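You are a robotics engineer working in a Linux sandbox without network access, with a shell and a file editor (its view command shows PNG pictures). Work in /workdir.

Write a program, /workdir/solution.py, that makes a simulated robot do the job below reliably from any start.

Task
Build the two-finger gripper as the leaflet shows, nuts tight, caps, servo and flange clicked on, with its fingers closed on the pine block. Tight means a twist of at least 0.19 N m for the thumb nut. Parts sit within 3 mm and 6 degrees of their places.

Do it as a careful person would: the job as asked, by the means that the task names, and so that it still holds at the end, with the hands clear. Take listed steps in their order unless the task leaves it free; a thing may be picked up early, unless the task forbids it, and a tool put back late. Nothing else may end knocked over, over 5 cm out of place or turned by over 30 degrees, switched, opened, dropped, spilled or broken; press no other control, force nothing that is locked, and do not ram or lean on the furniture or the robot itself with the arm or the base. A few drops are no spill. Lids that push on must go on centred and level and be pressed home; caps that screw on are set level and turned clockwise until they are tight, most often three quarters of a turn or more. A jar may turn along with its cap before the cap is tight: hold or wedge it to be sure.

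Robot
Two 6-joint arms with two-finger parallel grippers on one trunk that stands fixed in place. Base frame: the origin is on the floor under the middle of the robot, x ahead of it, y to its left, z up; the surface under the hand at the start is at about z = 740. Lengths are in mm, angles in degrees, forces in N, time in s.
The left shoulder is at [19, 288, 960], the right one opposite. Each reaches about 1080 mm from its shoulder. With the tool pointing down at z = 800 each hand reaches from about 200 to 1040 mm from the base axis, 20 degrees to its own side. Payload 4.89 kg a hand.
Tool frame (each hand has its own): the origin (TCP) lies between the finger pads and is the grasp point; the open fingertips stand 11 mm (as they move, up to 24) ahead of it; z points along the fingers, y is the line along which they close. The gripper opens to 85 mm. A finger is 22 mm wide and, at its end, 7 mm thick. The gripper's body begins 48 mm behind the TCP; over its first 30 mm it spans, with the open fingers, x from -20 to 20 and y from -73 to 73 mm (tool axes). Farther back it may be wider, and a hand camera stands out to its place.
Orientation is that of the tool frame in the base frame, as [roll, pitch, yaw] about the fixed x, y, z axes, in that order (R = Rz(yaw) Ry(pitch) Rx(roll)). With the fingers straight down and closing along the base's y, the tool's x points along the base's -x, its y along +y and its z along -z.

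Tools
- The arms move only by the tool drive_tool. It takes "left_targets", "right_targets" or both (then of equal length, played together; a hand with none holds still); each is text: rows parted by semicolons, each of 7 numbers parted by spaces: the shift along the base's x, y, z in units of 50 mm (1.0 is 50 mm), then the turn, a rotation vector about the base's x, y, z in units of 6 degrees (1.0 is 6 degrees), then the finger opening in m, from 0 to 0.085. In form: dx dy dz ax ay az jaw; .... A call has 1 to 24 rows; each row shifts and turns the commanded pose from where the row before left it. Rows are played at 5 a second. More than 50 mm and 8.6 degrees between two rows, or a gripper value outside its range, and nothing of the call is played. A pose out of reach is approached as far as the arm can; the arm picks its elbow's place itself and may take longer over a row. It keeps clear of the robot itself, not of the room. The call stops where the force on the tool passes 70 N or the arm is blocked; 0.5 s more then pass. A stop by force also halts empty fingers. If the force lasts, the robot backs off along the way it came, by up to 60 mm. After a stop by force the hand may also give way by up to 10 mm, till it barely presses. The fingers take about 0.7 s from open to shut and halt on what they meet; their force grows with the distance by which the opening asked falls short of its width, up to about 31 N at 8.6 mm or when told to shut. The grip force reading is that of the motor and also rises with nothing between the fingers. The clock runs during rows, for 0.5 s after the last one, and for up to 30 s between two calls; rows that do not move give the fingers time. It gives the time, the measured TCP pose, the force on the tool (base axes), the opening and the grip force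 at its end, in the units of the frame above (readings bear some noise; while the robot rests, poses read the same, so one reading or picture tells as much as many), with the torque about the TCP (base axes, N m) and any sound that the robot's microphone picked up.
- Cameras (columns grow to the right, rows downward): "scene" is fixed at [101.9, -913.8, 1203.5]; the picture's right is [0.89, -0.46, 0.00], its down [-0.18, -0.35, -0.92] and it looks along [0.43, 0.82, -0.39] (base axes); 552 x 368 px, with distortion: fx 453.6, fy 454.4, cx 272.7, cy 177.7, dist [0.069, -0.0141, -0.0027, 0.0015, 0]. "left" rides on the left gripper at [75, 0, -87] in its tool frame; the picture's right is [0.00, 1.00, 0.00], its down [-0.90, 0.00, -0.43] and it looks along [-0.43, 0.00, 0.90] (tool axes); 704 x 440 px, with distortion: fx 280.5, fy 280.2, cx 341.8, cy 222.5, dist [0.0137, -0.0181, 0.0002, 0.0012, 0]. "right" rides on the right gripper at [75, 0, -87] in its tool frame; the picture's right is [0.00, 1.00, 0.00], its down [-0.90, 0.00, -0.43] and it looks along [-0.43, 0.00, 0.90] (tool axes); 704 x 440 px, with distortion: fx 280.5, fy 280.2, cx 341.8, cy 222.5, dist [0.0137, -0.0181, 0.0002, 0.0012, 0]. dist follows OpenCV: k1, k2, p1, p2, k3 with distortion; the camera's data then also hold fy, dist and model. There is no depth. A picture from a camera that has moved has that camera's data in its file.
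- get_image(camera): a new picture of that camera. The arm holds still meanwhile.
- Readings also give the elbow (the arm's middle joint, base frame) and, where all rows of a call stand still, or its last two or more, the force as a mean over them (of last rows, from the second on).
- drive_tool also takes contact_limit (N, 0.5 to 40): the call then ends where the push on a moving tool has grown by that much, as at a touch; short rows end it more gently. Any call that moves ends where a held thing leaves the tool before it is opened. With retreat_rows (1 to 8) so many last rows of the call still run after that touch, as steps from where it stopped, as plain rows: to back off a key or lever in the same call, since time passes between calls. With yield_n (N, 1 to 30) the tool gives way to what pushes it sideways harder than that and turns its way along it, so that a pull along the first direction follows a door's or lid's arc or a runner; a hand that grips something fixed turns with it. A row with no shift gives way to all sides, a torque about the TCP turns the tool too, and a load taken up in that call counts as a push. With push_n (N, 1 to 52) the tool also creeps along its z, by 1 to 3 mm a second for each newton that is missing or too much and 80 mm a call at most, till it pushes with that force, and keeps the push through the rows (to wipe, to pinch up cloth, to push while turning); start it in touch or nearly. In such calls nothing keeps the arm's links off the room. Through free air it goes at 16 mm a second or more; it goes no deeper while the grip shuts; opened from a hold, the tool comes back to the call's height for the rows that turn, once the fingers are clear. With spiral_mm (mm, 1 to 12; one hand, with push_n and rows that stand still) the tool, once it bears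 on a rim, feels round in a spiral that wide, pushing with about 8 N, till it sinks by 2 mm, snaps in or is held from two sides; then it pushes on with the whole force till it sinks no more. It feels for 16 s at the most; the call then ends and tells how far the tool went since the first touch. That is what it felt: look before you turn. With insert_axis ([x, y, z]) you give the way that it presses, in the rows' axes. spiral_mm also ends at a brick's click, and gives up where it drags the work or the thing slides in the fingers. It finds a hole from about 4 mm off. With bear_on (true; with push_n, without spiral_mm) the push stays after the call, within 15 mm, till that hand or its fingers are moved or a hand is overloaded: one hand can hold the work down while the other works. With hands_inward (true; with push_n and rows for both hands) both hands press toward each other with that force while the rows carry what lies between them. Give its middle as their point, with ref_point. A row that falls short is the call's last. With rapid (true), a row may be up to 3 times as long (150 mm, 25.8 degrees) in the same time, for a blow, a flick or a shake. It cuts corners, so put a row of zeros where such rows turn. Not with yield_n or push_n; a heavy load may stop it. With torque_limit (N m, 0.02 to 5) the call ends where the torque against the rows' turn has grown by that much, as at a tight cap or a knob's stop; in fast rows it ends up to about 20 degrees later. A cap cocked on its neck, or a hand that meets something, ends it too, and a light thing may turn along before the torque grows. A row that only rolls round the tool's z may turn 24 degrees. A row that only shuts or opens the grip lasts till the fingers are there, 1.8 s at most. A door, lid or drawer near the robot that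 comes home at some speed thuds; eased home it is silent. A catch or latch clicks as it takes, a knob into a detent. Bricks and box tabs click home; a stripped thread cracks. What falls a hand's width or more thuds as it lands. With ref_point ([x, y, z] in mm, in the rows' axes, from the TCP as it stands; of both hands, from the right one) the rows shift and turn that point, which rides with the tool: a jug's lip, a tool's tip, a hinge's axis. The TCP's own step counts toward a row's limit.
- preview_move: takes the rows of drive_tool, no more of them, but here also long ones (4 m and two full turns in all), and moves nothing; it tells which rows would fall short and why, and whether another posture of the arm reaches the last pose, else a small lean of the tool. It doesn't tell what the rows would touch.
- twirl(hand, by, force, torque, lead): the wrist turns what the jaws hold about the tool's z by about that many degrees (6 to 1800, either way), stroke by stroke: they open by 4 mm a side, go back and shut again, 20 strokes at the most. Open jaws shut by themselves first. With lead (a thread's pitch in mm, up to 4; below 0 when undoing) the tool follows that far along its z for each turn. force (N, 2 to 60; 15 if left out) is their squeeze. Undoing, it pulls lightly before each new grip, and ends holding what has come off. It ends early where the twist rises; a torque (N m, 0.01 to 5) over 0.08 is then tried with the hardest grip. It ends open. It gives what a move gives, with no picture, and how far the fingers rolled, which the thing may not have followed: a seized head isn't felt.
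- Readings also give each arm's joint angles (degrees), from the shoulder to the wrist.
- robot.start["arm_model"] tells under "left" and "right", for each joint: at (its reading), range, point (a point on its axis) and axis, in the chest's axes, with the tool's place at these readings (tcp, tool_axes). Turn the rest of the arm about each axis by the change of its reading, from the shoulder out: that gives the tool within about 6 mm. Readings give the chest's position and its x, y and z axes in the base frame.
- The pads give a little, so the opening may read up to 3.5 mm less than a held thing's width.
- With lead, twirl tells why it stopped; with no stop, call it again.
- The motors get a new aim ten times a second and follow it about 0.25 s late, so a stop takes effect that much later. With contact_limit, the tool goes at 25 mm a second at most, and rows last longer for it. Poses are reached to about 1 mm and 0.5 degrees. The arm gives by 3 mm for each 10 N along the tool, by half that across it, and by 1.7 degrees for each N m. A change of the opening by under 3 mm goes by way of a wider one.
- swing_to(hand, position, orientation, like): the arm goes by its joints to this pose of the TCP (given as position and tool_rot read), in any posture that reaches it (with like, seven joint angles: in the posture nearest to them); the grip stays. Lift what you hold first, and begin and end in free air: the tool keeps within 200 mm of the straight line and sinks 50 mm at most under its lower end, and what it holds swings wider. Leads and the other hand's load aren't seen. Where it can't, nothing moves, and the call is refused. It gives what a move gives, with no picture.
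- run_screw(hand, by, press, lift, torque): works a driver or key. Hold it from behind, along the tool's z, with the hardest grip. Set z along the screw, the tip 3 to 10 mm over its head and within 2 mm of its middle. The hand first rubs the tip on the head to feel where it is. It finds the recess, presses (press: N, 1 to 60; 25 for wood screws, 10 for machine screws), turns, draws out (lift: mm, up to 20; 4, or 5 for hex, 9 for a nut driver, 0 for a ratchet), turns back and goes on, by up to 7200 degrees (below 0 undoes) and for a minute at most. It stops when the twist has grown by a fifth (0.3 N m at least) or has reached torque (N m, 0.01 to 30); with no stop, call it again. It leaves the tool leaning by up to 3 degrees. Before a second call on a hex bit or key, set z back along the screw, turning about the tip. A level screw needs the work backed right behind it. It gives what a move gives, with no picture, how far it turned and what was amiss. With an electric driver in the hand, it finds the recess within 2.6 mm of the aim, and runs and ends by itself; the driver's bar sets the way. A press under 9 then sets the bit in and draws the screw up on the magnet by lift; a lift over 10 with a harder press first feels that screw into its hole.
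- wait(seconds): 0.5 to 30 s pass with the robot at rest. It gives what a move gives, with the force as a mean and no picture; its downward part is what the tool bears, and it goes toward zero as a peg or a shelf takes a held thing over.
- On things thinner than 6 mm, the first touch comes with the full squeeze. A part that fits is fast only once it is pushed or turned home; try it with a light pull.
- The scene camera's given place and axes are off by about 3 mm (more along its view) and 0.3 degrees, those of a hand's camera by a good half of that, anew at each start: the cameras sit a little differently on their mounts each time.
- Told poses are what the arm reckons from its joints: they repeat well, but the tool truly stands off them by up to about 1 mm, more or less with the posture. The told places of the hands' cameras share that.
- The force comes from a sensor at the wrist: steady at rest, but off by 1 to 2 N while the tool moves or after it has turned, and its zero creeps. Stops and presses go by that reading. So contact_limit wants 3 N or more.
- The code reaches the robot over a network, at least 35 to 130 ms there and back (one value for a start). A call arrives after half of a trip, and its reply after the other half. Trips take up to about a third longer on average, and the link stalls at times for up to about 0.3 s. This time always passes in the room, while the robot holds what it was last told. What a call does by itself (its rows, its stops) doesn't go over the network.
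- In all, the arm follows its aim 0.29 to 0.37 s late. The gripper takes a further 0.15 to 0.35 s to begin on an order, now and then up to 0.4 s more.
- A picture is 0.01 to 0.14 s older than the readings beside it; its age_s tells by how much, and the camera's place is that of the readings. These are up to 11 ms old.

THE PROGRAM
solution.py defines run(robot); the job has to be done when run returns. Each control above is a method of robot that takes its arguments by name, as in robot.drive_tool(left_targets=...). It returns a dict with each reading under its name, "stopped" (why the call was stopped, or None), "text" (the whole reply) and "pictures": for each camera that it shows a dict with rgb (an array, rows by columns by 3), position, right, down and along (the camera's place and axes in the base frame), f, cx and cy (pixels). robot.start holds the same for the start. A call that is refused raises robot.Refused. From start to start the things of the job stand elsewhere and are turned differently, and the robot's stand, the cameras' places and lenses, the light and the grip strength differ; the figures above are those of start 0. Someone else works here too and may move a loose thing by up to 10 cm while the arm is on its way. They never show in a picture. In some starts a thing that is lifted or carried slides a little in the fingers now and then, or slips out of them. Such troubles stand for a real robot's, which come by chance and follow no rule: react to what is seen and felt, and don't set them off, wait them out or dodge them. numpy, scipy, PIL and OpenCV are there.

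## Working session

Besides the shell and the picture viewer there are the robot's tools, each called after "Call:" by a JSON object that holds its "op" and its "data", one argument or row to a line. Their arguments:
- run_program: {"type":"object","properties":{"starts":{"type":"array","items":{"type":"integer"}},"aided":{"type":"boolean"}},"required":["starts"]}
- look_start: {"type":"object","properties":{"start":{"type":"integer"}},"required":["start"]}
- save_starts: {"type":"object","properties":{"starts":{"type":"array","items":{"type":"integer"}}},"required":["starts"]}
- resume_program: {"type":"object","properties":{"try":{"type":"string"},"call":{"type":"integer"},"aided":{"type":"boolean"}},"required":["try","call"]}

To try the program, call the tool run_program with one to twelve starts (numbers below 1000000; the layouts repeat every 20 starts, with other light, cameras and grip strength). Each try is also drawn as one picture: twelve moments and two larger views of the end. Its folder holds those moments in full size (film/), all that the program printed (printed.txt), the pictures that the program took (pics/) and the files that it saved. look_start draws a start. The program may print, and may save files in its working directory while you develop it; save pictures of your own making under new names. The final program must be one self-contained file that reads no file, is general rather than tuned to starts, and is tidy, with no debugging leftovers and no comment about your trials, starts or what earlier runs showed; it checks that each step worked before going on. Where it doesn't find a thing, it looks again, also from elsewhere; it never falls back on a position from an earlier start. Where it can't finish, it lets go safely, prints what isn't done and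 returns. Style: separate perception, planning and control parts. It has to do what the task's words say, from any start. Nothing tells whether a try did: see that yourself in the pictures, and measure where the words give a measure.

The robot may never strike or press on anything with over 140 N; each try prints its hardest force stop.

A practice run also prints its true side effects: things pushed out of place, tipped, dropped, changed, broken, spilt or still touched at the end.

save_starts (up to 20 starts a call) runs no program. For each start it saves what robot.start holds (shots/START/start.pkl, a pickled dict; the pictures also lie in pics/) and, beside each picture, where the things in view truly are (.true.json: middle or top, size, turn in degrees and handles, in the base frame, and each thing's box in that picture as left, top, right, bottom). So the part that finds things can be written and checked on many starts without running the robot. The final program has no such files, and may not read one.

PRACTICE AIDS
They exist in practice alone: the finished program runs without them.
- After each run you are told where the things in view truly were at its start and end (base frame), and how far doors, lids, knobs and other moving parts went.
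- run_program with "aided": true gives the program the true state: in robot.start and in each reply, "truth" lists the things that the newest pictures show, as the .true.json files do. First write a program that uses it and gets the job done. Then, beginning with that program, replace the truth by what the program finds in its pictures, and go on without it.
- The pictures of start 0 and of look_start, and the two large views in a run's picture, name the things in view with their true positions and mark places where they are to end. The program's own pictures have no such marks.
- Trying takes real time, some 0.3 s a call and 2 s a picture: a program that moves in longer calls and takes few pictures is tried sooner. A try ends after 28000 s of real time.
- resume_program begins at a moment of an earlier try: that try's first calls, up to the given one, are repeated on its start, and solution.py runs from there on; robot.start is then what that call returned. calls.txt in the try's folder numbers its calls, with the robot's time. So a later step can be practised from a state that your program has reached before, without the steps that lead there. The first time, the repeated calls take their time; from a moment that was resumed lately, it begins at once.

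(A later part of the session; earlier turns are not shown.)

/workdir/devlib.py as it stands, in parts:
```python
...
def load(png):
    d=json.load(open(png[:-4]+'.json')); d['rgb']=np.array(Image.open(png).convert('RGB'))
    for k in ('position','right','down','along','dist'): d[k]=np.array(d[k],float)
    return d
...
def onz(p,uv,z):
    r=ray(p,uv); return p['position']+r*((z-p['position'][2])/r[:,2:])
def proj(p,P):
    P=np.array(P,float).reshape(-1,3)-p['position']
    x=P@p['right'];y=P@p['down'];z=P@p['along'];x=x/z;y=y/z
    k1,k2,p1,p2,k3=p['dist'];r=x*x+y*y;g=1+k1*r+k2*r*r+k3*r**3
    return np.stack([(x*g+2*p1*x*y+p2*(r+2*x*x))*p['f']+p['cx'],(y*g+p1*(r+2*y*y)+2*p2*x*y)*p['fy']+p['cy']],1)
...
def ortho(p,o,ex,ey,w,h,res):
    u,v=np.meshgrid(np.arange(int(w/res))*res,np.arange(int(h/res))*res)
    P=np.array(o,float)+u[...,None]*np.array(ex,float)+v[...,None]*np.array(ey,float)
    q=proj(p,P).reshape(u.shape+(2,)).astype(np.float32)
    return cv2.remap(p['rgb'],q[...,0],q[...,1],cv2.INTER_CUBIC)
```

```bash
cd /workdir; cat > mot.txt <<'E'
import numpy as np, pickle, time
from scipy.spatial.transform import Rotation as Rot
np.set_printoptions(precision=2,suppress=True,linewidth=200)
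def rpy(a): return Rot.from_euler('xyz',a,degrees=True).as_matrix()
def Rz(d): return Rot.from_euler('z',d,degrees=True).as_matrix()
def Ry(d): return Rot.from_euler('y',d,degrees=True).as_matrix()
DOWN=np.diag([-1.,1,-1])
class B:
    def __init__(s,robot):
        s.r=robot; s.st=robot.start; s.jaw={h:min(0.085,robot.start[h+'_opening']/1000) for h in('left','right')}
    def pose(s,h): return np.array(s.st[h+'_position'],float),rpy(s.st[h+'_tool_rot'])
    def call(s,name,**k):
        r=getattr(s.r,name)(**k)
        if 'left_position' in r: s.st=r
        return r
    def rows(s,h,rows,**k):
        t='; '.join(' '.join('%.5f'%v for v in r) for r in rows)
        return s.call('drive_tool',**{h+'_targets':t},**k)
    def move(s,h,p=None,R=None,jaw=None,step=40,**k):
        p0,R0=s.pose(h)
        if jaw is not None: s.jaw[h]=jaw/1000
        d=np.zeros(3) if p is None else np.array(p,float)-p0
        w=np.zeros(3) if R is None else np.degrees(Rot.from_matrix(R@R0.T).as_rotvec())
        n=int(max(1,np.ceil(np.linalg.norm(d)/step),np.ceil(np.linalg.norm(w)/8)))
        row=list(d/n/50)+list(w/n/6)+[s.jaw[h]]
        while n>0:
            m=min(n,24); r=s.rows(h,[row]*m,**k); n-=m
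            if r['stopped']: print('stopped',r['stopped']); break
        return r
    def show(s,h,tag=''):
        st=s.st
        print(tag,'t',st['time_s'],h,st[h+'_position'],st[h+'_tool_rot'],'F',st[h+'_ft_force'],'M',st[h+'_moment'],'open',st[h+'_opening'],st[h+'_gripper_force'],'stop',st['stopped'])
E
cat mot.txt > solution.py; cat >> solution.py <<'E'
def run(robot):
    b=B(robot)
    a=np.array([695.3,-134.3,740]); e=np.array([686.3,294.2,740])-a; W=np.linalg.norm(e); e/=W
    up=np.array([0.455,0.01,0.89]); n=np.cross(e,up); n*=-np.sign(n[0])
    R=Ry(-52)@DOWN
    first=True
    for row,hh in enumerate((235,145,55)):
        cols=(0.875,0.625,0.375,0.125)
        for c in (cols if row%2==0 else cols[::-1]):
            cam=a+e*W*c+up*hh+n*155
            p=cam-R@np.array([75,0,-87.])
            r=b.move('left',p,R)
            if first: print(r['text'],list(r['pictures'].keys()) if 'pictures' in r else None)
            b.show('left',str(p))
            r=b.call('get_image',camera='left')
            if first: print(r['text'],r.keys()); first=False
E
```

```text
(no output)
```

Call:
{"op": "run_program", "data": {
  "starts": [0]
}}

```text
start 0: the program ran to its end; ended at 18 s after 24 calls; force stops 0; side effects: none; picture: runs/003_start0/film.png
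truly, at the start (base frame, mm): blue gear link middle [634.0, 258.0, 754.0], turned -97.0 degrees; plain link middle [645.0, 93.0, 754.0], turned 78.0 degrees; blue finger middle [379.0, 376.0, 756.0], turned -88.0 degrees; finger pad middle [444.0, 510.0, 752.0], turned -44.0 degrees; red gear link middle [599.0, -393.0, 754.0], turned 5.0 degrees; plain link middle [332.0, -60.0, 754.0], turned -9.0 degrees; red finger middle [505.0, -260.0, 756.0], turned 20.0 degrees; finger pad middle [466.0, -498.0, 752.0], turned 132.0 degrees; drive pinion middle [352.0, -118.0, 752.0], turned 160.0 degrees; gear cover middle [626.0, 419.0, 747.0], turned -154.0 degrees; pine block middle [453.0, -404.0, 786.0], turned -92.0 degrees; pivot cap middle [360.0, 8.0, 748.0], turned 128.0 degrees; pivot cap middle [361.0, 192.0, 748.0], turned 32.0 degrees; thumb nut middle [392.0, -207.0, 749.0], turned 164.0 degrees; pivot cap middle [369.0, -302.0, 748.0], turned -111.0 degrees; pivot cap middle [601.0, -325.0, 748.0], turned -31.0 degrees
truly, at the end (base frame, mm): blue gear link middle [634.0, 258.0, 754.0], turned -97.0 degrees; plain link middle [645.0, 93.0, 754.0], turned 78.0 degrees; blue finger middle [379.0, 376.0, 756.0], turned -88.0 degrees; finger pad middle [444.0, 510.0, 752.0], turned -44.0 degrees; red gear link middle [599.0, -393.0, 754.0], turned 5.0 degrees; plain link middle [332.0, -60.0, 754.0], turned -9.0 degrees; red finger middle [505.0, -260.0, 756.0], turned 20.0 degrees; finger pad middle [466.0, -498.0, 752.0], turned 132.0 degrees; drive pinion middle [352.0, -118.0, 752.0], turned 160.0 degrees; gear cover middle [626.0, 419.0, 747.0], turned -154.0 degrees; pine block middle [453.0, -404.0, 786.0], turned -92.0 degrees; pivot cap middle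 [360.0, 8.0, 748.0], turned 128.0 degrees; pivot cap middle [361.0, 192.0, 748.0], turned 32.0 degrees; thumb nut middle [392.0, -207.0, 749.0], turned 164.0 degrees; pivot cap middle [369.0, -302.0, 748.0], turned -111.0 degrees; pivot cap middle [601.0, -325.0, 748.0], turned -31.0 degrees
 180.0]
left_ft_force: [-0.9, -2.2, -0.9]
left_moment: [0.23, -0.24, 0.22]
left_opening: 85.1
left_gripper_force: 0.1
left_joint angles: [4.9, 23.8, 0.0, 106.2, 181.6, 93.7, 3.1]
left_elbow: [230.2, 398.0, 1348.9]
right_position: [660.3, -394.7, 1022.3]
right_tool_rot: [-180.0, 0.0, 180.0]
right_ft_force: [0.0, 0.1, 0.0]
right_moment: [-0.03, 0.01, -0.01]
right_opening: 85.1
right_gripper_force: 0.0
right_joint angles: [-10.4, 14.8, 0.0, 90.9, 105.8, 90.0, -10.4]
right_elbow: [168.2, -433.1, 1370.9]
left joints allow a turn about the tool's z of: [170.0, -170.0]
chest position: [-0.0, -0.2, 960.0]
chest axes: [[1.0, 0.0, 0.0001], [0.0, 1.0, 0.0001], [-0.0001, -0.0001, 1.0]] []
[ 771.16  240.09 1025.23] t 2.1 left [770.3, 240.4, 1025.4] [-179.9, 51.7, 180.0] F [-0.9, -2.2, -0.9] M [0.23, -0.24, 0.22] open 85.1 0.1 stop None
taken dict_keys(['stopped', 'text', 'taken', 'pictures'])
[ 773.41  132.97 1025.23] t 3.5 left [773.8, 132.0, 1025.3] [179.7, 52.3, 179.9] F [-0.5, -2.0, -1.2] M [0.2, -0.22, 0.21] open 85.1 0.1 stop None
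[ 775.66   25.84 1025.23] t 4.9 left [775.5, 26.3, 1025.2] [-179.7, 51.9, -179.4] F [-0.7, -2.2, -1.2] M [0.22, -0.22, 0.23] open 85.1 0.1 stop None
[ 777.91  -81.28 1025.23] t 6.2 left [777.9, -81.2, 1024.6] [179.7, 52.1, 179.5] F [-0.2, -2.2, -1.2] M [0.22, -0.21, 0.22] open 85.1 0.0 stop None
[736.96 -82.18 945.13] t 7.6 left [737.3, -82.8, 946.1] [179.9, 52.3, 179.6] F [-0.4, -2.5, -0.9] M [0.24, -0.18, 0.26] open 85.1 0.1 stop None
[734.71  24.94 945.13] t 8.9 left [734.7, 26.3, 945.3] [-179.7, 51.8, -179.7] F [-0.2, -2.8, -1.1] M [0.29, -0.18, 0.31] open 85.1 0.0 stop None
[732.46 132.07 945.13] t 10.3 left [732.6, 131.3, 944.6] [-179.8, 51.7, -179.8] F [-0.4, -2.8, -1.0] M [0.28, -0.19, 0.3] open 85.1 0.0 stop None
[730.21 239.19 945.13] t 11.6 left [730.2, 240.0, 945.4] [179.4, 52.1, 179.6] F [-0.5, -2.7, -1.0] M [0.27, -0.21, 0.29] open 85.1 0.0 stop None
[689.26 238.29 865.03] t 13.0 left [689.1, 237.3, 865.1] [-179.5, 52.3, -179.4] F [-0.2, -2.6, -0.5] M [0.26, -0.11, 0.27] open 85.1 0.2 stop None
[691.51 131.17 865.03] t 15.2 left [691.8, 132.3, 864.8] [-179.8, 51.8, -179.7] F [-0.5, -2.3, -1.0] M [0.24, -0.21, 0.23] open 85.1 0.0 stop None
[693.76  24.04 865.03] t 16.5 left [693.6, 23.4, 865.0] [179.4, 51.9, 179.2] F [-0.4, -2.5, -1.3] M [0.24, -0.21, 0.25] open 85.1 0.1 stop None
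[696.01 -83.08 865.03] t 17.9 left [696.4, -82.7, 864.6] [179.8, 52.3, 180.0] F [-0.4, -2.1, -0.9] M [0.22, -0.19, 0.21] open 85.1 0.0 stop None
```

```bash
cd /workdir; ls runs/003_start0 runs/003_start0/pics; head -5 runs/003_start0/calls.txt; python3 - <<'E'
from devlib import *
import glob
fs=sorted(glob.glob('runs/003_start0/pics/*left.png'))
fs=[f for f in fs if '000_' not in f]
a=np.array([695.3,-134.3,740]); e=np.array([686.3,294.2,740])-a; W=np.linalg.norm(e); e/=W
up=np.array([0.455,0.01,0.89])
ims={}
i=0
for row,hh in enumerate((235,145,55)):
    cols=(0.875,0.625,0.375,0.125)
    for c in (cols if row%2==0 else cols[::-1]):
        p=load(fs[i]); i+=1
        o=a+e*(W*c+70)+up*(hh+55)
        ims[row,cols.index(c)]=ortho(p,o,-e,-up,140,115,0.18)
for row in range(3):
    im=np.vstack([np.hstack([ims[row,0],ims[row,1]]),np.hstack([ims[row,2],ims[row,3]])])
    Image.fromarray(im).save(f'tmp/leaf{row}.png')
E
```

```text
runs/003_start0:
calls.txt
film
film.png
pics
printed.txt
solution.py

runs/003_start0/pics:
000_left.json
000_left.png
000_right.json
000_right.png
000_scene.json
000_scene.png
002_left.json
002_left.png
004_left.json
004_left.png
006_left.json
006_left.png
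009_left.json
009_left.png
011_left.json
011_left.png
013_left.json
013_left.png
015_left.json
015_left.png
018_left.json
018_left.png
020_left.json
020_left.png
022_left.json
022_left.png
024_left.json
024_left.png
027_left.json
027_left.png
1 2.1 s drive_tool
2 2.1 s get_image
3 3.5 s drive_tool
4 3.6 s get_image
5 4.9 s drive_tool
```

View /workdir/tmp/leaf0.png

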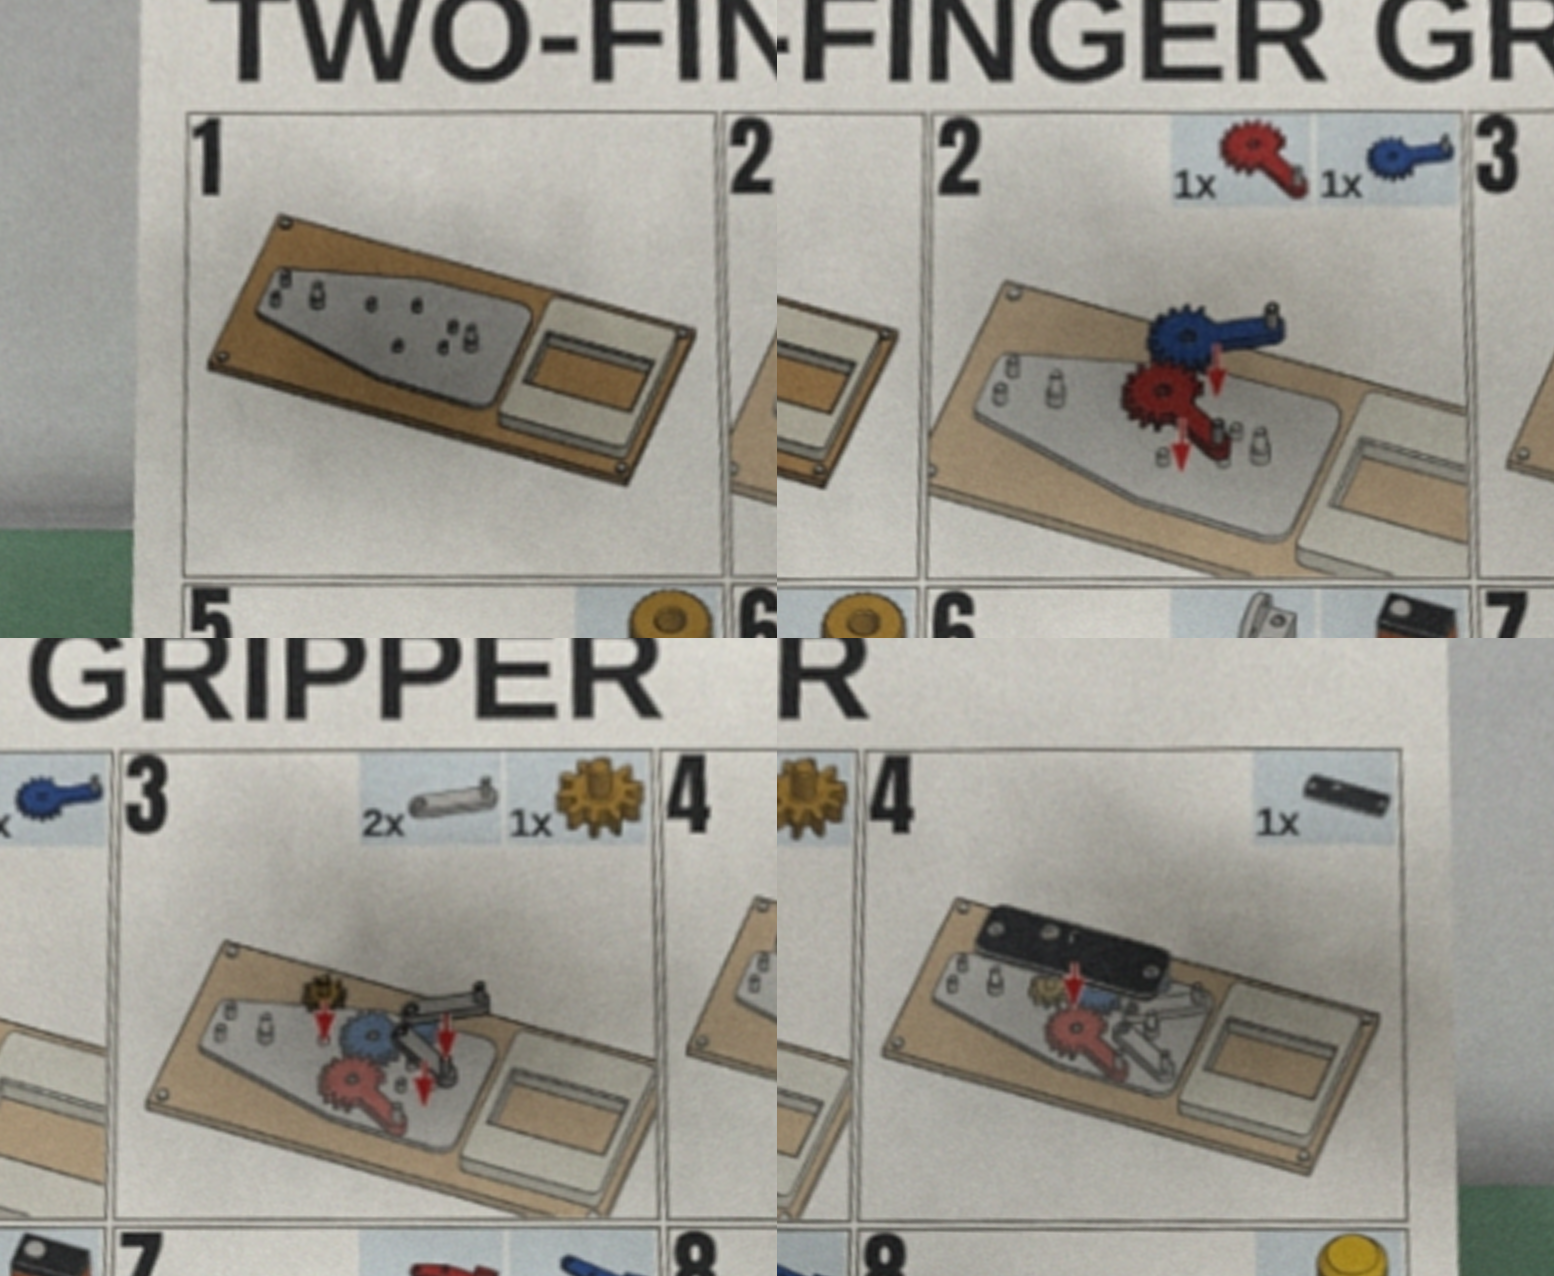

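View /workdir/tmp/leaf1.png

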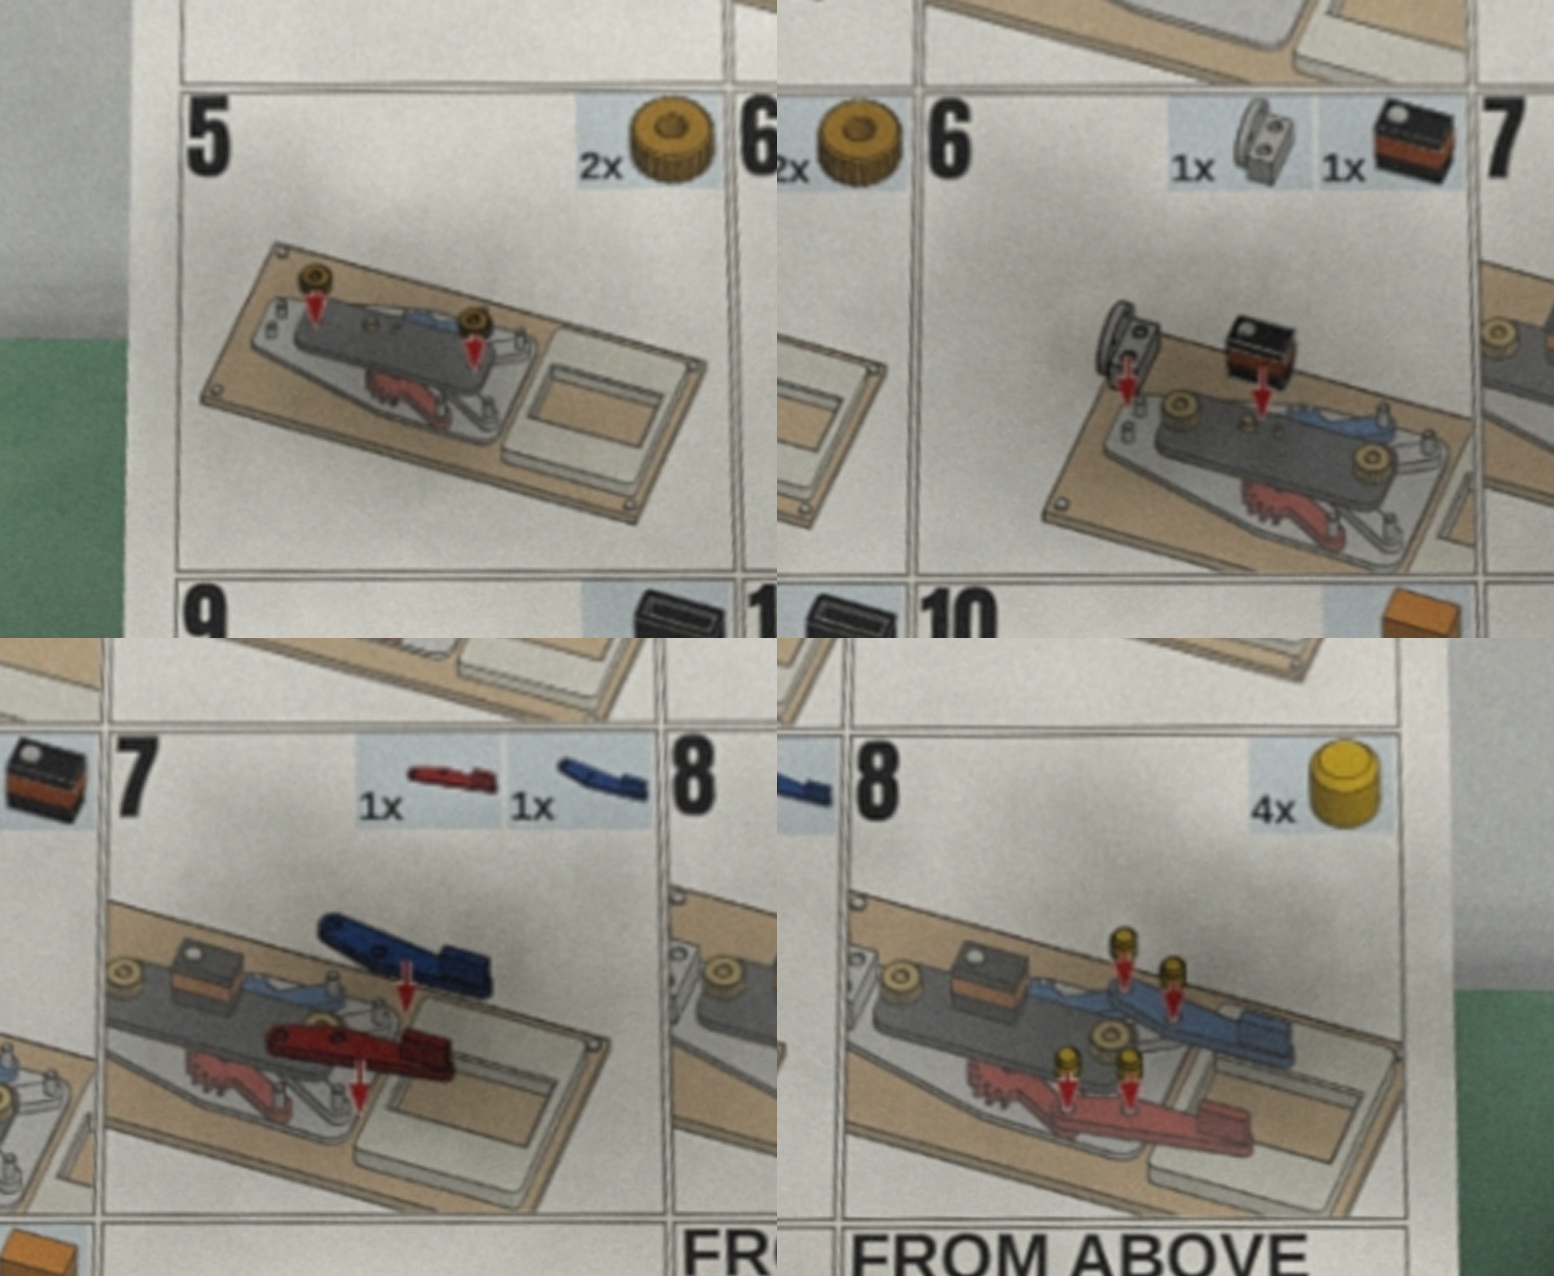

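View /workdir/tmp/leaf2.png

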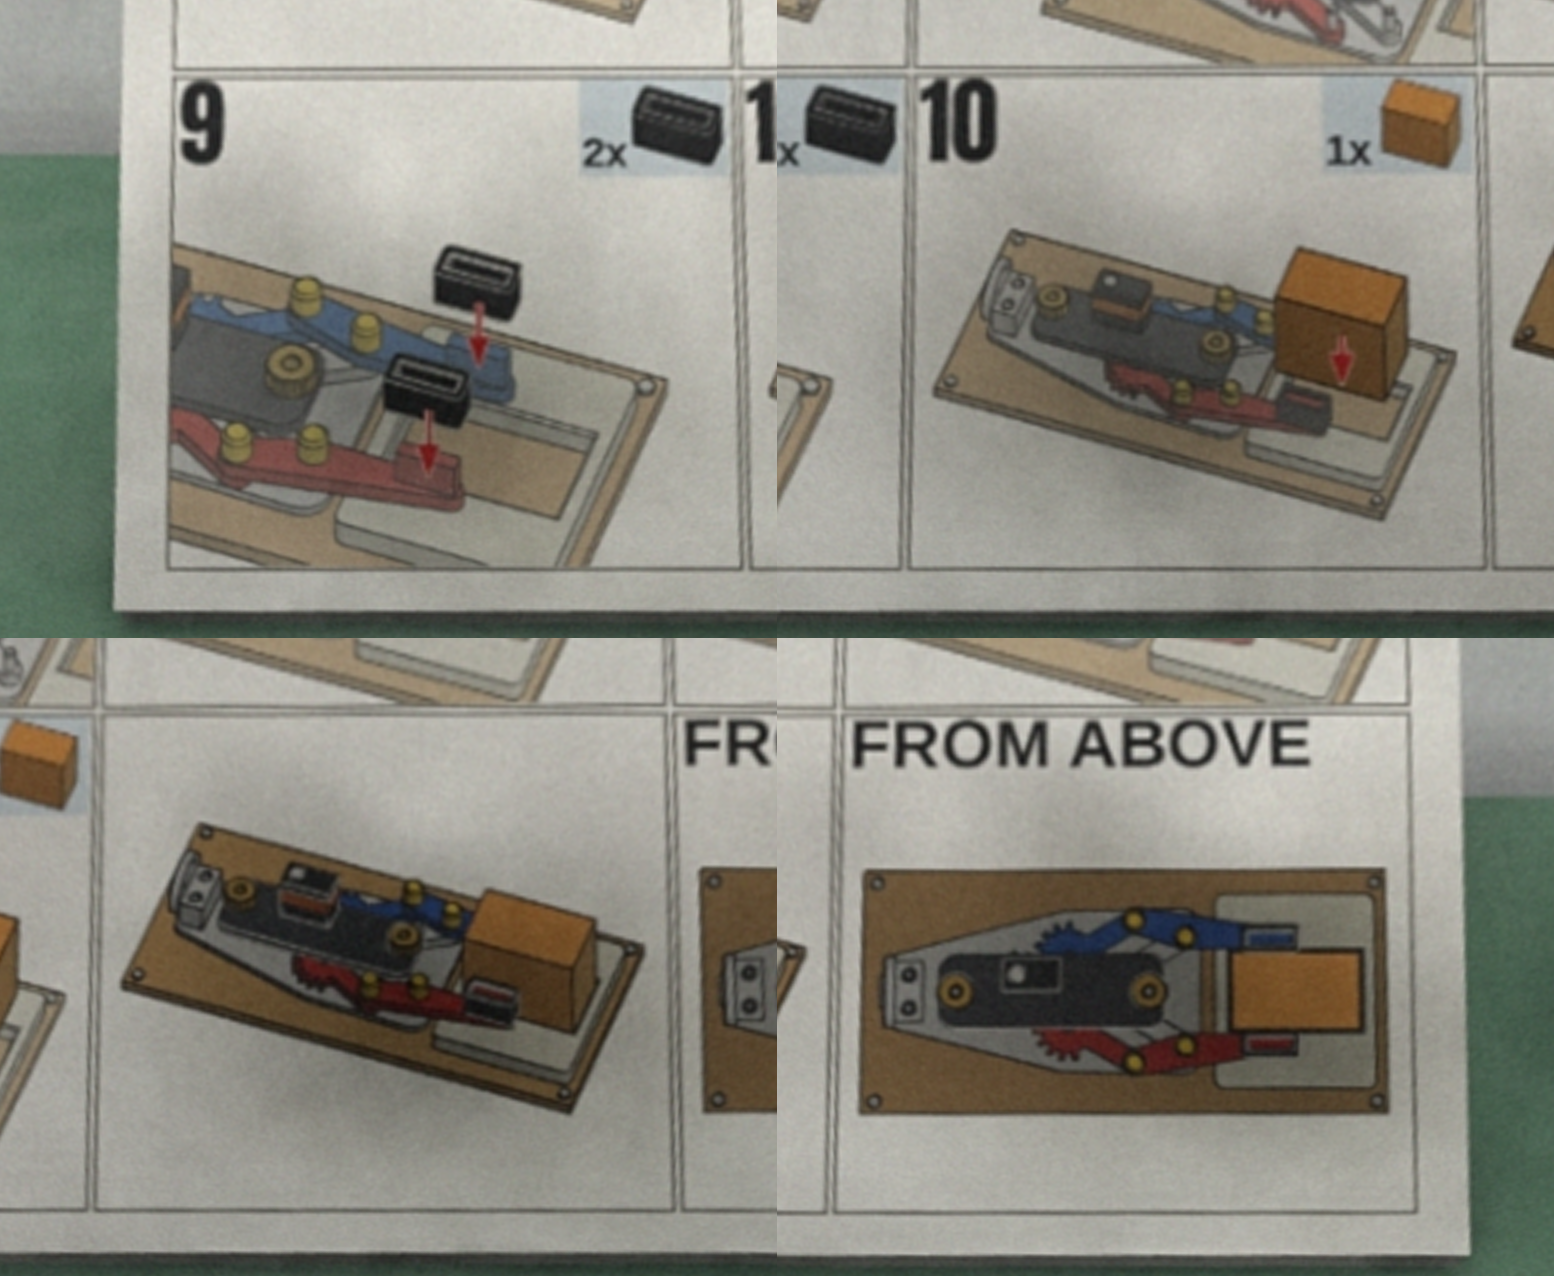

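```bash
cd /workdir
python3 - <<'E'
from devlib import *
np.set_printoptions(precision=1,suppress=True)
S=load('shots/0/pics/000_scene.png')
print(onz(S,[(155,190),(220,293),(190,247)],752))
E
cat > mot.txt <<'E'
import numpy as np, pickle, time, json
from scipy.spatial.transform import Rotation as Rot
np.set_printoptions(precision=2,suppress=True,linewidth=200)
def rpy(a): return Rot.from_euler('xyz',a,degrees=True).as_matrix()
def Rz(d): return Rot.from_euler('z',d,degrees=True).as_matrix()
def Ry(d): return Rot.from_euler('y',d,degrees=True).as_matrix()
DOWN=np.diag([-1.,1,-1])
def yawof(R): 
    M=R@DOWN.T; return np.degrees(np.arctan2(M[1,0]-M[0,1],M[0,0]+M[1,1]))
class B:
    def __init__(s,robot):
        s.r=robot; s.st=robot.start; s.jaw={h:min(0.085,robot.start[h+'_opening']/1000) for h in('left','right')}
        s.cmd={h:s.pose(h) for h in s.jaw}; s.log=[]
    def pose(s,h): return np.array(s.st[h+'_position'],float),rpy(s.st[h+'_tool_rot'])
    def call(s,name,**k):
        r=getattr(s.r,name)(**k)
        if 'left_position' in r: s.st=r
        return r
    def rows(s,h,rows,**k):
        t='; '.join(' '.join('%.5f'%v for v in r) for r in rows)
        r=s.call('drive_tool',**{h+'_targets':t},**k)
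        p,R=s.cmd[h]
        for q in rows:
            p=p+np.array(q[:3])*50; R=Rot.from_rotvec(np.radians(np.array(q[3:6])*6)).as_matrix()@R
        s.cmd[h]=s.pose(h) if r['stopped'] or 'push_n' in k else (p,R)
        return r
    def rel(s,h,d,w=(0,0,0),jaw=None,step=40,hold=0,**k):
        if jaw is not None: s.jaw[h]=jaw/1000
        d=np.array(d,float);w=np.array(w,float)
        n=int(max(1,np.ceil(np.linalg.norm(d)/step),np.ceil(np.linalg.norm(w)/8)))
        rows=[list(d/n/50)+list(w/n/6)+[s.jaw[h]]]*n+[[0]*6+[s.jaw[h]]]*hold
        while rows:
            r=s.rows(h,rows[:24],**k); rows=rows[24:]
            if r['stopped']: print('stopped',r['stopped']); break
        return r
    def move(s,h,p=None,yaw=None,**k):
        p0,R0=s.cmd[h]
        d=np.zeros(3) if p is None else np.array(p,float)-p0
        w=np.zeros(3) if yaw is None else np.array([0,0,yaw-yawof(R0)])
        return s.rel(h,d,w,**k)
    def err(s,h,p,yaw):
        p0,R0=s.pose(h); return np.array(p)-p0,np.degrees(Rot.from_matrix(Rz(yaw)@DOWN@R0.T).as_rotvec())
    def pic(s,h,tag=''):
        r=s.call('get_image',camera=h); p=dict(r['pictures'][h]); p['tag']=tag; p['hand']=h
        if h!='scene': p['tcp'],p['R']=s.pose(h); p['opening']=s.st[h+'_opening']
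        s.log.append(p); return p
    def save(s): pickle.dump(s.log,open('log.pkl','wb'))
    def show(s,h,tag=''):
        st=s.st
        print(tag,'t',st['time_s'],h,st[h+'_position'],st[h+'_tool_rot'],'F',st[h+'_ft_force'],'M',st[h+'_moment'],'open',st[h+'_opening'],st[h+'_gripper_force'],'stop',st['stopped'])
E
cat mot.txt > solution.py; cat >> solution.py <<'E'
def run(robot):
    b=B(robot)
    def views(h,tag,c,z,yaws,nadir=0):
        b.move(h,[*b.cmd[h][0][:2],880])
        for i,(y,off) in enumerate([(nadir,75)]+[(y,15) for y in yaws]):
            p=np.array([*c,z])+Rz(y)@[off,0,0]
            if i==0:
                b.move(h,[p[0],p[1],880],y)
            b.move(h,p,y,hold=2)
            b.pic(h,tag)
    h='left'
    p=[500,50,830]
    b.move(h,p,0,hold=2)
    for i in range(4):
        e=b.err(h,p,0); print(*e); b.rel(h,*e,hold=1)
    for i in range(3):
        b.call('wait',seconds=0.5); print('w',*b.err(h,p,0))
    for d in (0.3,0.3,0.3,0.3,-0.3,-0.3,-0.3,-0.3):
        b.rel(h,[d,d,d]); print('s',*b.err(h,p,0))
    b.move(h,p,0)
    for y0 in (190,60,-70):
        views(h,'bed',(497,y0),800,(0,90,160,-90))
    views(h,'servo',(345,110),800,(0,80,160,-80,-160))
    views(h,'pinion',(352,-118),790,(0,80,160,-80,-160))
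    views(h,'plain',(332,-60),790,(0,80,160,-80,-160))
    views(h,'cap',(361,192),790,(0,90,-90))
    views(h,'bfinger',(379,376),795,(0,80,160,-80,-160),nadir=0)
    views(h,'pad',(444,510),790,(0,80,160,-80,-160))
    views(h,'cover',(626,419),800,(0,-60,-120),nadir=-64)
    views(h,'bgear',(634,258),790,(0,-80,80),nadir=-90)
    b.move(h,[550,450,950],0)
    h='right'
    views(h,'rgear',(599,-393),790,(0,90,-90,160),nadir=90)
    views(h,'rfinger',(505,-260),800,(0,-70,-150),nadir=-70)
    views(h,'nut',(392,-207),790,(0,-90,-160))
    views(h,'flange',(310,-330),810,(0,80,-80,-160,160),nadir=90)
    views(h,'block',(453,-404),880,(0,90,-90))
    b.save()
E
```

```text
[[ 310.1   94.5  752. ]
 [ 302.8 -346.6  752. ]
 [ 303.5 -191.7  752. ]]
```

```bash
cd /workdir; sed -i "s/(345,110),800/(312,97),800/; s/(0,-70,-150),nadir=-70/(0,-70,-150),nadir=110/; s/(310,-330),810/(303,-347),810/" solution.py
```

```text
(no output)
```

Call:
{"op": "run_program", "data": {
  "starts": [0]
}}

```text
start 0: the program ran to its end; ended at 366 s after 224 calls; force stops 0; side effects: none; picture: runs/004_start0/film.png
truly, at the start (base frame, mm): blue gear link middle [634.0, 258.0, 754.0], turned -97.0 degrees; plain link middle [645.0, 93.0, 754.0], turned 78.0 degrees; blue finger middle [379.0, 376.0, 756.0], turned -88.0 degrees; finger pad middle [444.0, 510.0, 752.0], turned -44.0 degrees; red gear link middle [599.0, -393.0, 754.0], turned 5.0 degrees; plain link middle [332.0, -60.0, 754.0], turned -9.0 degrees; red finger middle [505.0, -260.0, 756.0], turned 20.0 degrees; finger pad middle [466.0, -498.0, 752.0], turned 132.0 degrees; drive pinion middle [352.0, -118.0, 752.0], turned 160.0 degrees; gear cover middle [626.0, 419.0, 747.0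], turned -154.0 degrees; pine block middle [453.0, -404.0, 786.0], turned -92.0 degrees; pivot cap middle [360.0, 8.0, 748.0], turned 128.0 degrees; pivot cap middle [361.0, 192.0, 748.0], turned 32.0 degrees; thumb nut middle [392.0, -207.0, 749.0], turned 164.0 degrees; pivot cap middle [369.0, -302.0, 748.0], turned -111.0 degrees; pivot cap middle [601.0, -325.0, 748.0], turned -31.0 degrees
truly, at the end (base frame, mm): blue gear link middle [634.0, 258.0, 754.0], turned -97.0 degrees; plain link middle [645.0, 93.0, 754.0], turned 78.0 degrees; blue finger middle [379.0, 376.0, 756.0], turned -88.0 degrees; finger pad middle [444.0, 510.0, 752.0], turned -44.0 degrees; red gear link middle [599.0, -393.0, 754.0], turned 5.0 degrees; plain link middle [332.0, -60.0, 754.0], turned -9.0 degrees; red finger middle [505.0, -260.0, 756.0], turned 20.0 degrees; finger pad middle [466.0, -498.0, 752.0], turned 132.0 degrees; drive pinion middle [352.0, -118.0, 752.0], turned 160.0 degrees; gear cover middle [626.0, 419.0, 747.0], turned -154.0 degrees; pine block middle [453.0, -404.0, 786.0], turned -92.0 degrees; pivot cap middle [360.0, 8.0, 748.0], turned 128.0 degrees; pivot cap middle [361.0, 192.0, 748.0], turned 32.0 degrees; thumb nut middle [392.0, -207.0, 749.0], turned 164.0 degrees; pivot cap middle [369.0, -302.0, 748.0], turned -111.0 degrees; pivot cap middle [601.0, -325.0, 748.0], turned -31.0 degrees
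[0.6 0.1 0.3] [-0.   0.1 -0.1]
[-0.7 -0.3  0.3] [-0.   0.1 -0.1]
[ 0.8  0.2 -1. ] [-0.   0.1 -0.1]
[-0.9 -0.4  0.6] [-0.3 -0.3  0.4]
w [ 0.7  0.5 -0.4] [-0.   0.1 -0.1]
w [ 0.7  0.5 -0.4] [-0.   0.1 -0.1]
w [ 0.7  0.5 -0.4] [-0.   0.1 -0.1]
s [ 0.7  0.5 -0.4] [-0.   0.1 -0.1]
s [ 0.2 -0.4 -0.5] [-0.   0.1 -0.1]
s [-0.6 -0.1 -1.5] [-0.   0.1 -0.1]
s [-1.  -0.9 -1.5] [-0.   0.1 -0.1]
s [-0.8  0.1 -1.7] [-0.   0.1 -0.1]
s [-0.9 -0.3 -0.5] [-0.   0.1 -0.1]
s [ 0.8  0.3 -0.8] [-0.   0.1 -0.1]
s [ 0.9  0.2 -0.8] [-0.   0.1 -0.1]
```

```bash
cd /workdir; ls runs/004_start0 | head; cat >> devlib.py <<'E'
import pickle
def loadlog(run): return pickle.load(open(f'runs/{run}/log.pkl','rb'))
def crop(p,c,half,size=400):
    q=proj(p,[c])[0]; d=(np.array(c)-p['position'])@p['along']; r=half*p['f']/d
    s=size/(2*r); M=np.array([[s,0,size/2-s*q[0]],[0,s,size/2-s*q[1]]])
    return cv2.warpAffine(p['rgb'],M,(size,size),flags=cv2.INTER_CUBIC)
def sheet(ims,n,name):
    h=max(i.shape[0] for i in ims);w=max(i.shape[1] for i in ims)
    S=np.zeros((h*((len(ims)+n-1)//n),w*n,3),np.uint8)
    for k,i in enumerate(ims): S[k//n*h:k//n*h+i.shape[0],k%n*w:k%n*w+i.shape[1]]=i
    Image.fromarray(S).save(name)
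E
python3 - <<'E'
from devlib import *
L=loadlog('004_start0')
print([(i,p['tag']) for i,p in enumerate(L)])
sheet([L[i]['rgb'] for i in (0,2,5,7,9,11)],2,'tmp/a.png')
E
```

```text
calls.txt
film
film.png
log.pkl
pics
printed.txt
solution.py
[(0, 'bed'), (1, 'bed'), (2, 'bed'), (3, 'bed'), (4, 'bed'), (5, 'bed'), (6, 'bed'), (7, 'bed'), (8, 'bed'), (9, 'bed'), (10, 'bed'), (11, 'bed'), (12, 'bed'), (13, 'bed'), (14, 'bed'), (15, 'servo'), (16, 'servo'), (17, 'servo'), (18, 'servo'), (19, 'servo'), (20, 'servo'), (21, 'pinion'), (22, 'pinion'), (23, 'pinion'), (24, 'pinion'), (25, 'pinion'), (26, 'pinion'), (27, 'plain'), (28, 'plain'), (29, 'plain'), (30, 'plain'), (31, 'plain'), (32, 'plain'), (33, 'cap'), (34, 'cap'), (35, 'cap'), (36, 'cap'), (37, 'bfinger'), (38, 'bfinger'), (39, 'bfinger'), (40, 'bfinger'), (41, 'bfinger'), (42, 'bfinger'), (43, 'pad'), (44, 'pad'), (45, 'pad'), (46, 'pad'), (47, 'pad'), (48, 'pad'), (49, 'cover'), (50, 'cover'), (51, 'cover'), (52, 'cover'), (53, 'bgear'), (54, 'bgear'), (55, 'bgear'), (56, 'bgear'), (57, 'rgear'), (58, 'rgear'), (59, 'rgear'), (60, 'rgear'), (61, 'rgear'), (62, 'rfinger'), (63, 'rfinger'), (64, 'rfinger'), (65, 'rfinger'), (66, 'nut'), (67, 'nut'), (68, 'nut'), (69, 'nut'), (70, 'flange'), (71, 'flange'), (72, 'flange'), (73, 'flange'), (74, 'flange'), (75, 'flange'), (76, 'block'), (77, 'block'), (78, 'block'), (79, 'block')]
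```

View /workdir/tmp/a.png

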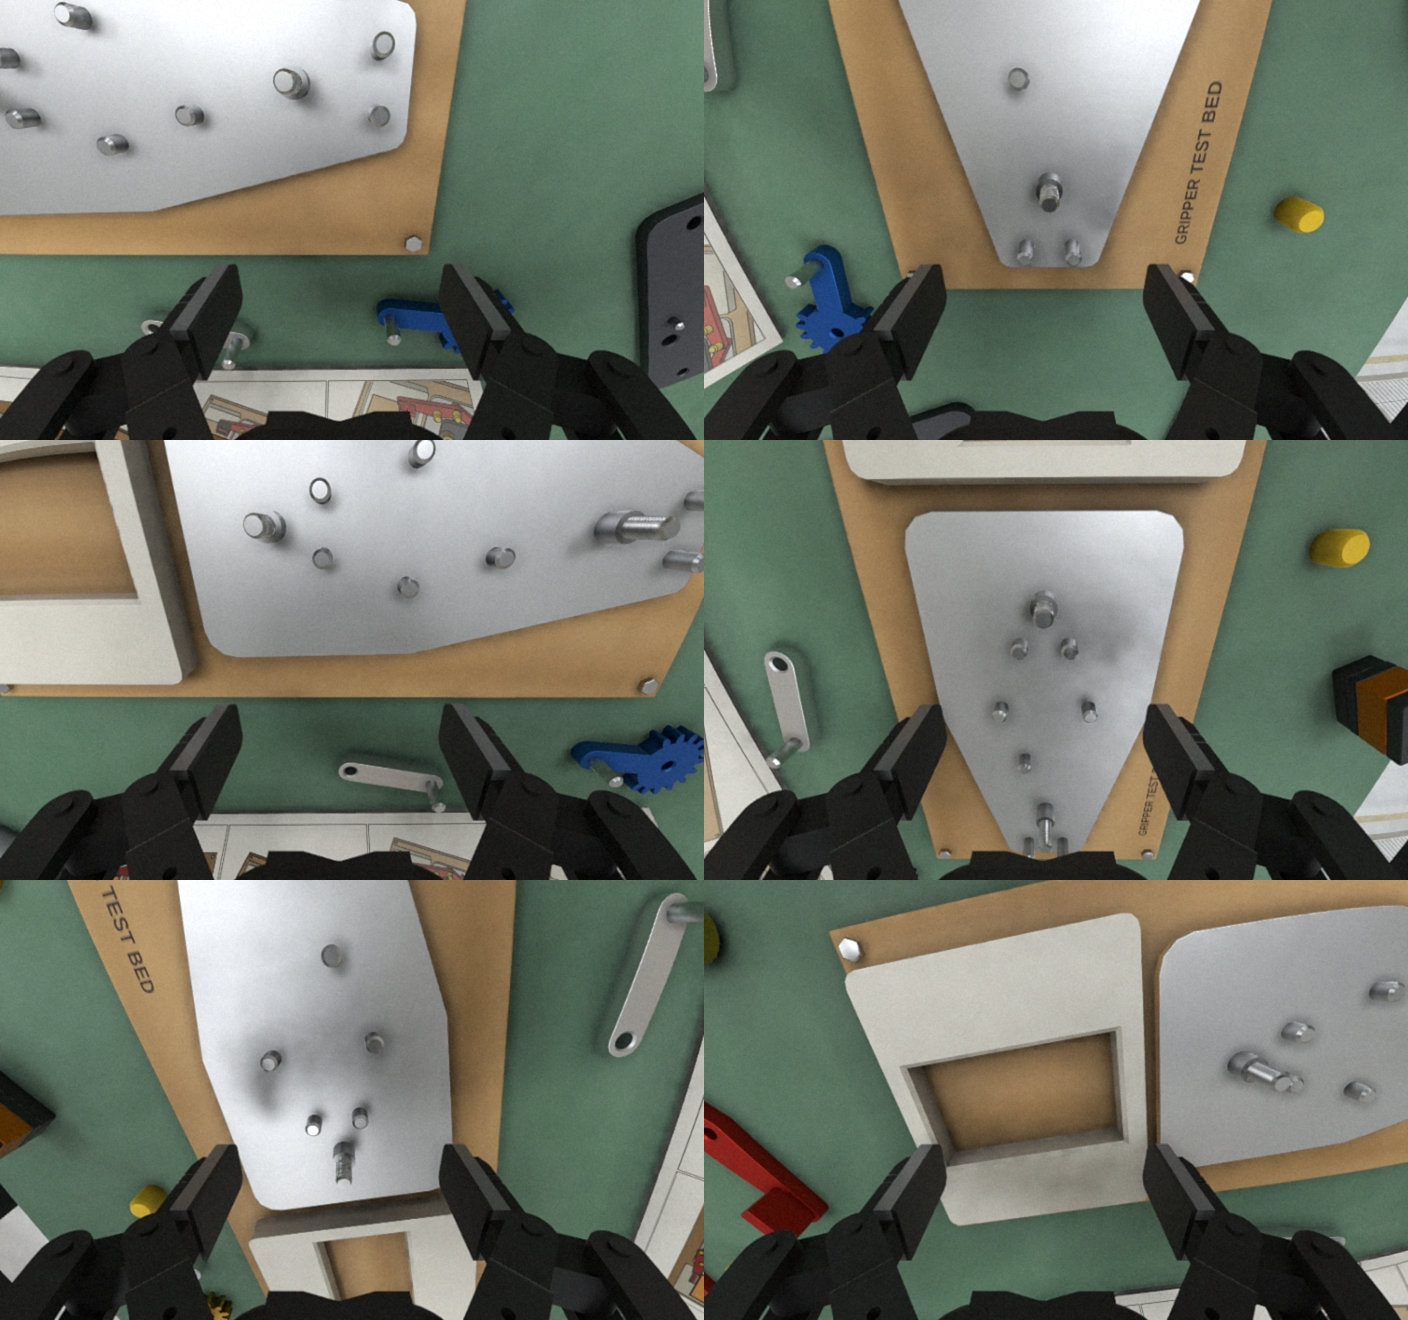

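```bash
cd /workdir; ls -l --time-style=full-iso runs/004_start0 runs/003_start0 solution.py| cut -c30-; python3 - <<'E'
from devlib import *
L=loadlog('004_start0')
C={'servo':((312,97,757),35),'pinion':((352,-118,750),25),'flange':((303,-347,760),40),'pad':((444,510,752),30)}
ims=[crop(p,*C[p['tag']],size=280) for p in L if p['tag'] in C]
ims+=[crop(p,(392,-207,749),20,280) for p in L if p['tag']=='nut'][:3]
ims+=[crop(p,(361,192,748),15,280) for p in L if p['tag']=='cap'][:3]
sheet(ims,6,'tmp/a.png')
E
```

```text
 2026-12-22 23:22:51.876779944 +0000 solution.py



471 1970-01-01 00:00:00.000000000 +0000 calls.txt
096 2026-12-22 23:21:28.608943278 +0000 film
193 1970-01-01 00:00:00.000000000 +0000 film.png
096 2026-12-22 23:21:21.053900083 +0000 pics
579 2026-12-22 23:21:19.833019450 +0000 printed.txt
377 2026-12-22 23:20:52.237498222 +0000 solution.py



4871 1970-01-01 00:00:00.000000000 +0000 calls.txt
4096 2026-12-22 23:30:04.808965050 +0000 film
7499 1970-01-01 00:00:00.000000000 +0000 film.png
4822 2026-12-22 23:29:43.428964149 +0000 log.pkl
4096 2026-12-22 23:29:43.336969554 +0000 pics
 529 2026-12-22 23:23:35.353403191 +0000 printed.txt
4144 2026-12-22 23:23:20.260215076 +0000 solution.py
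```

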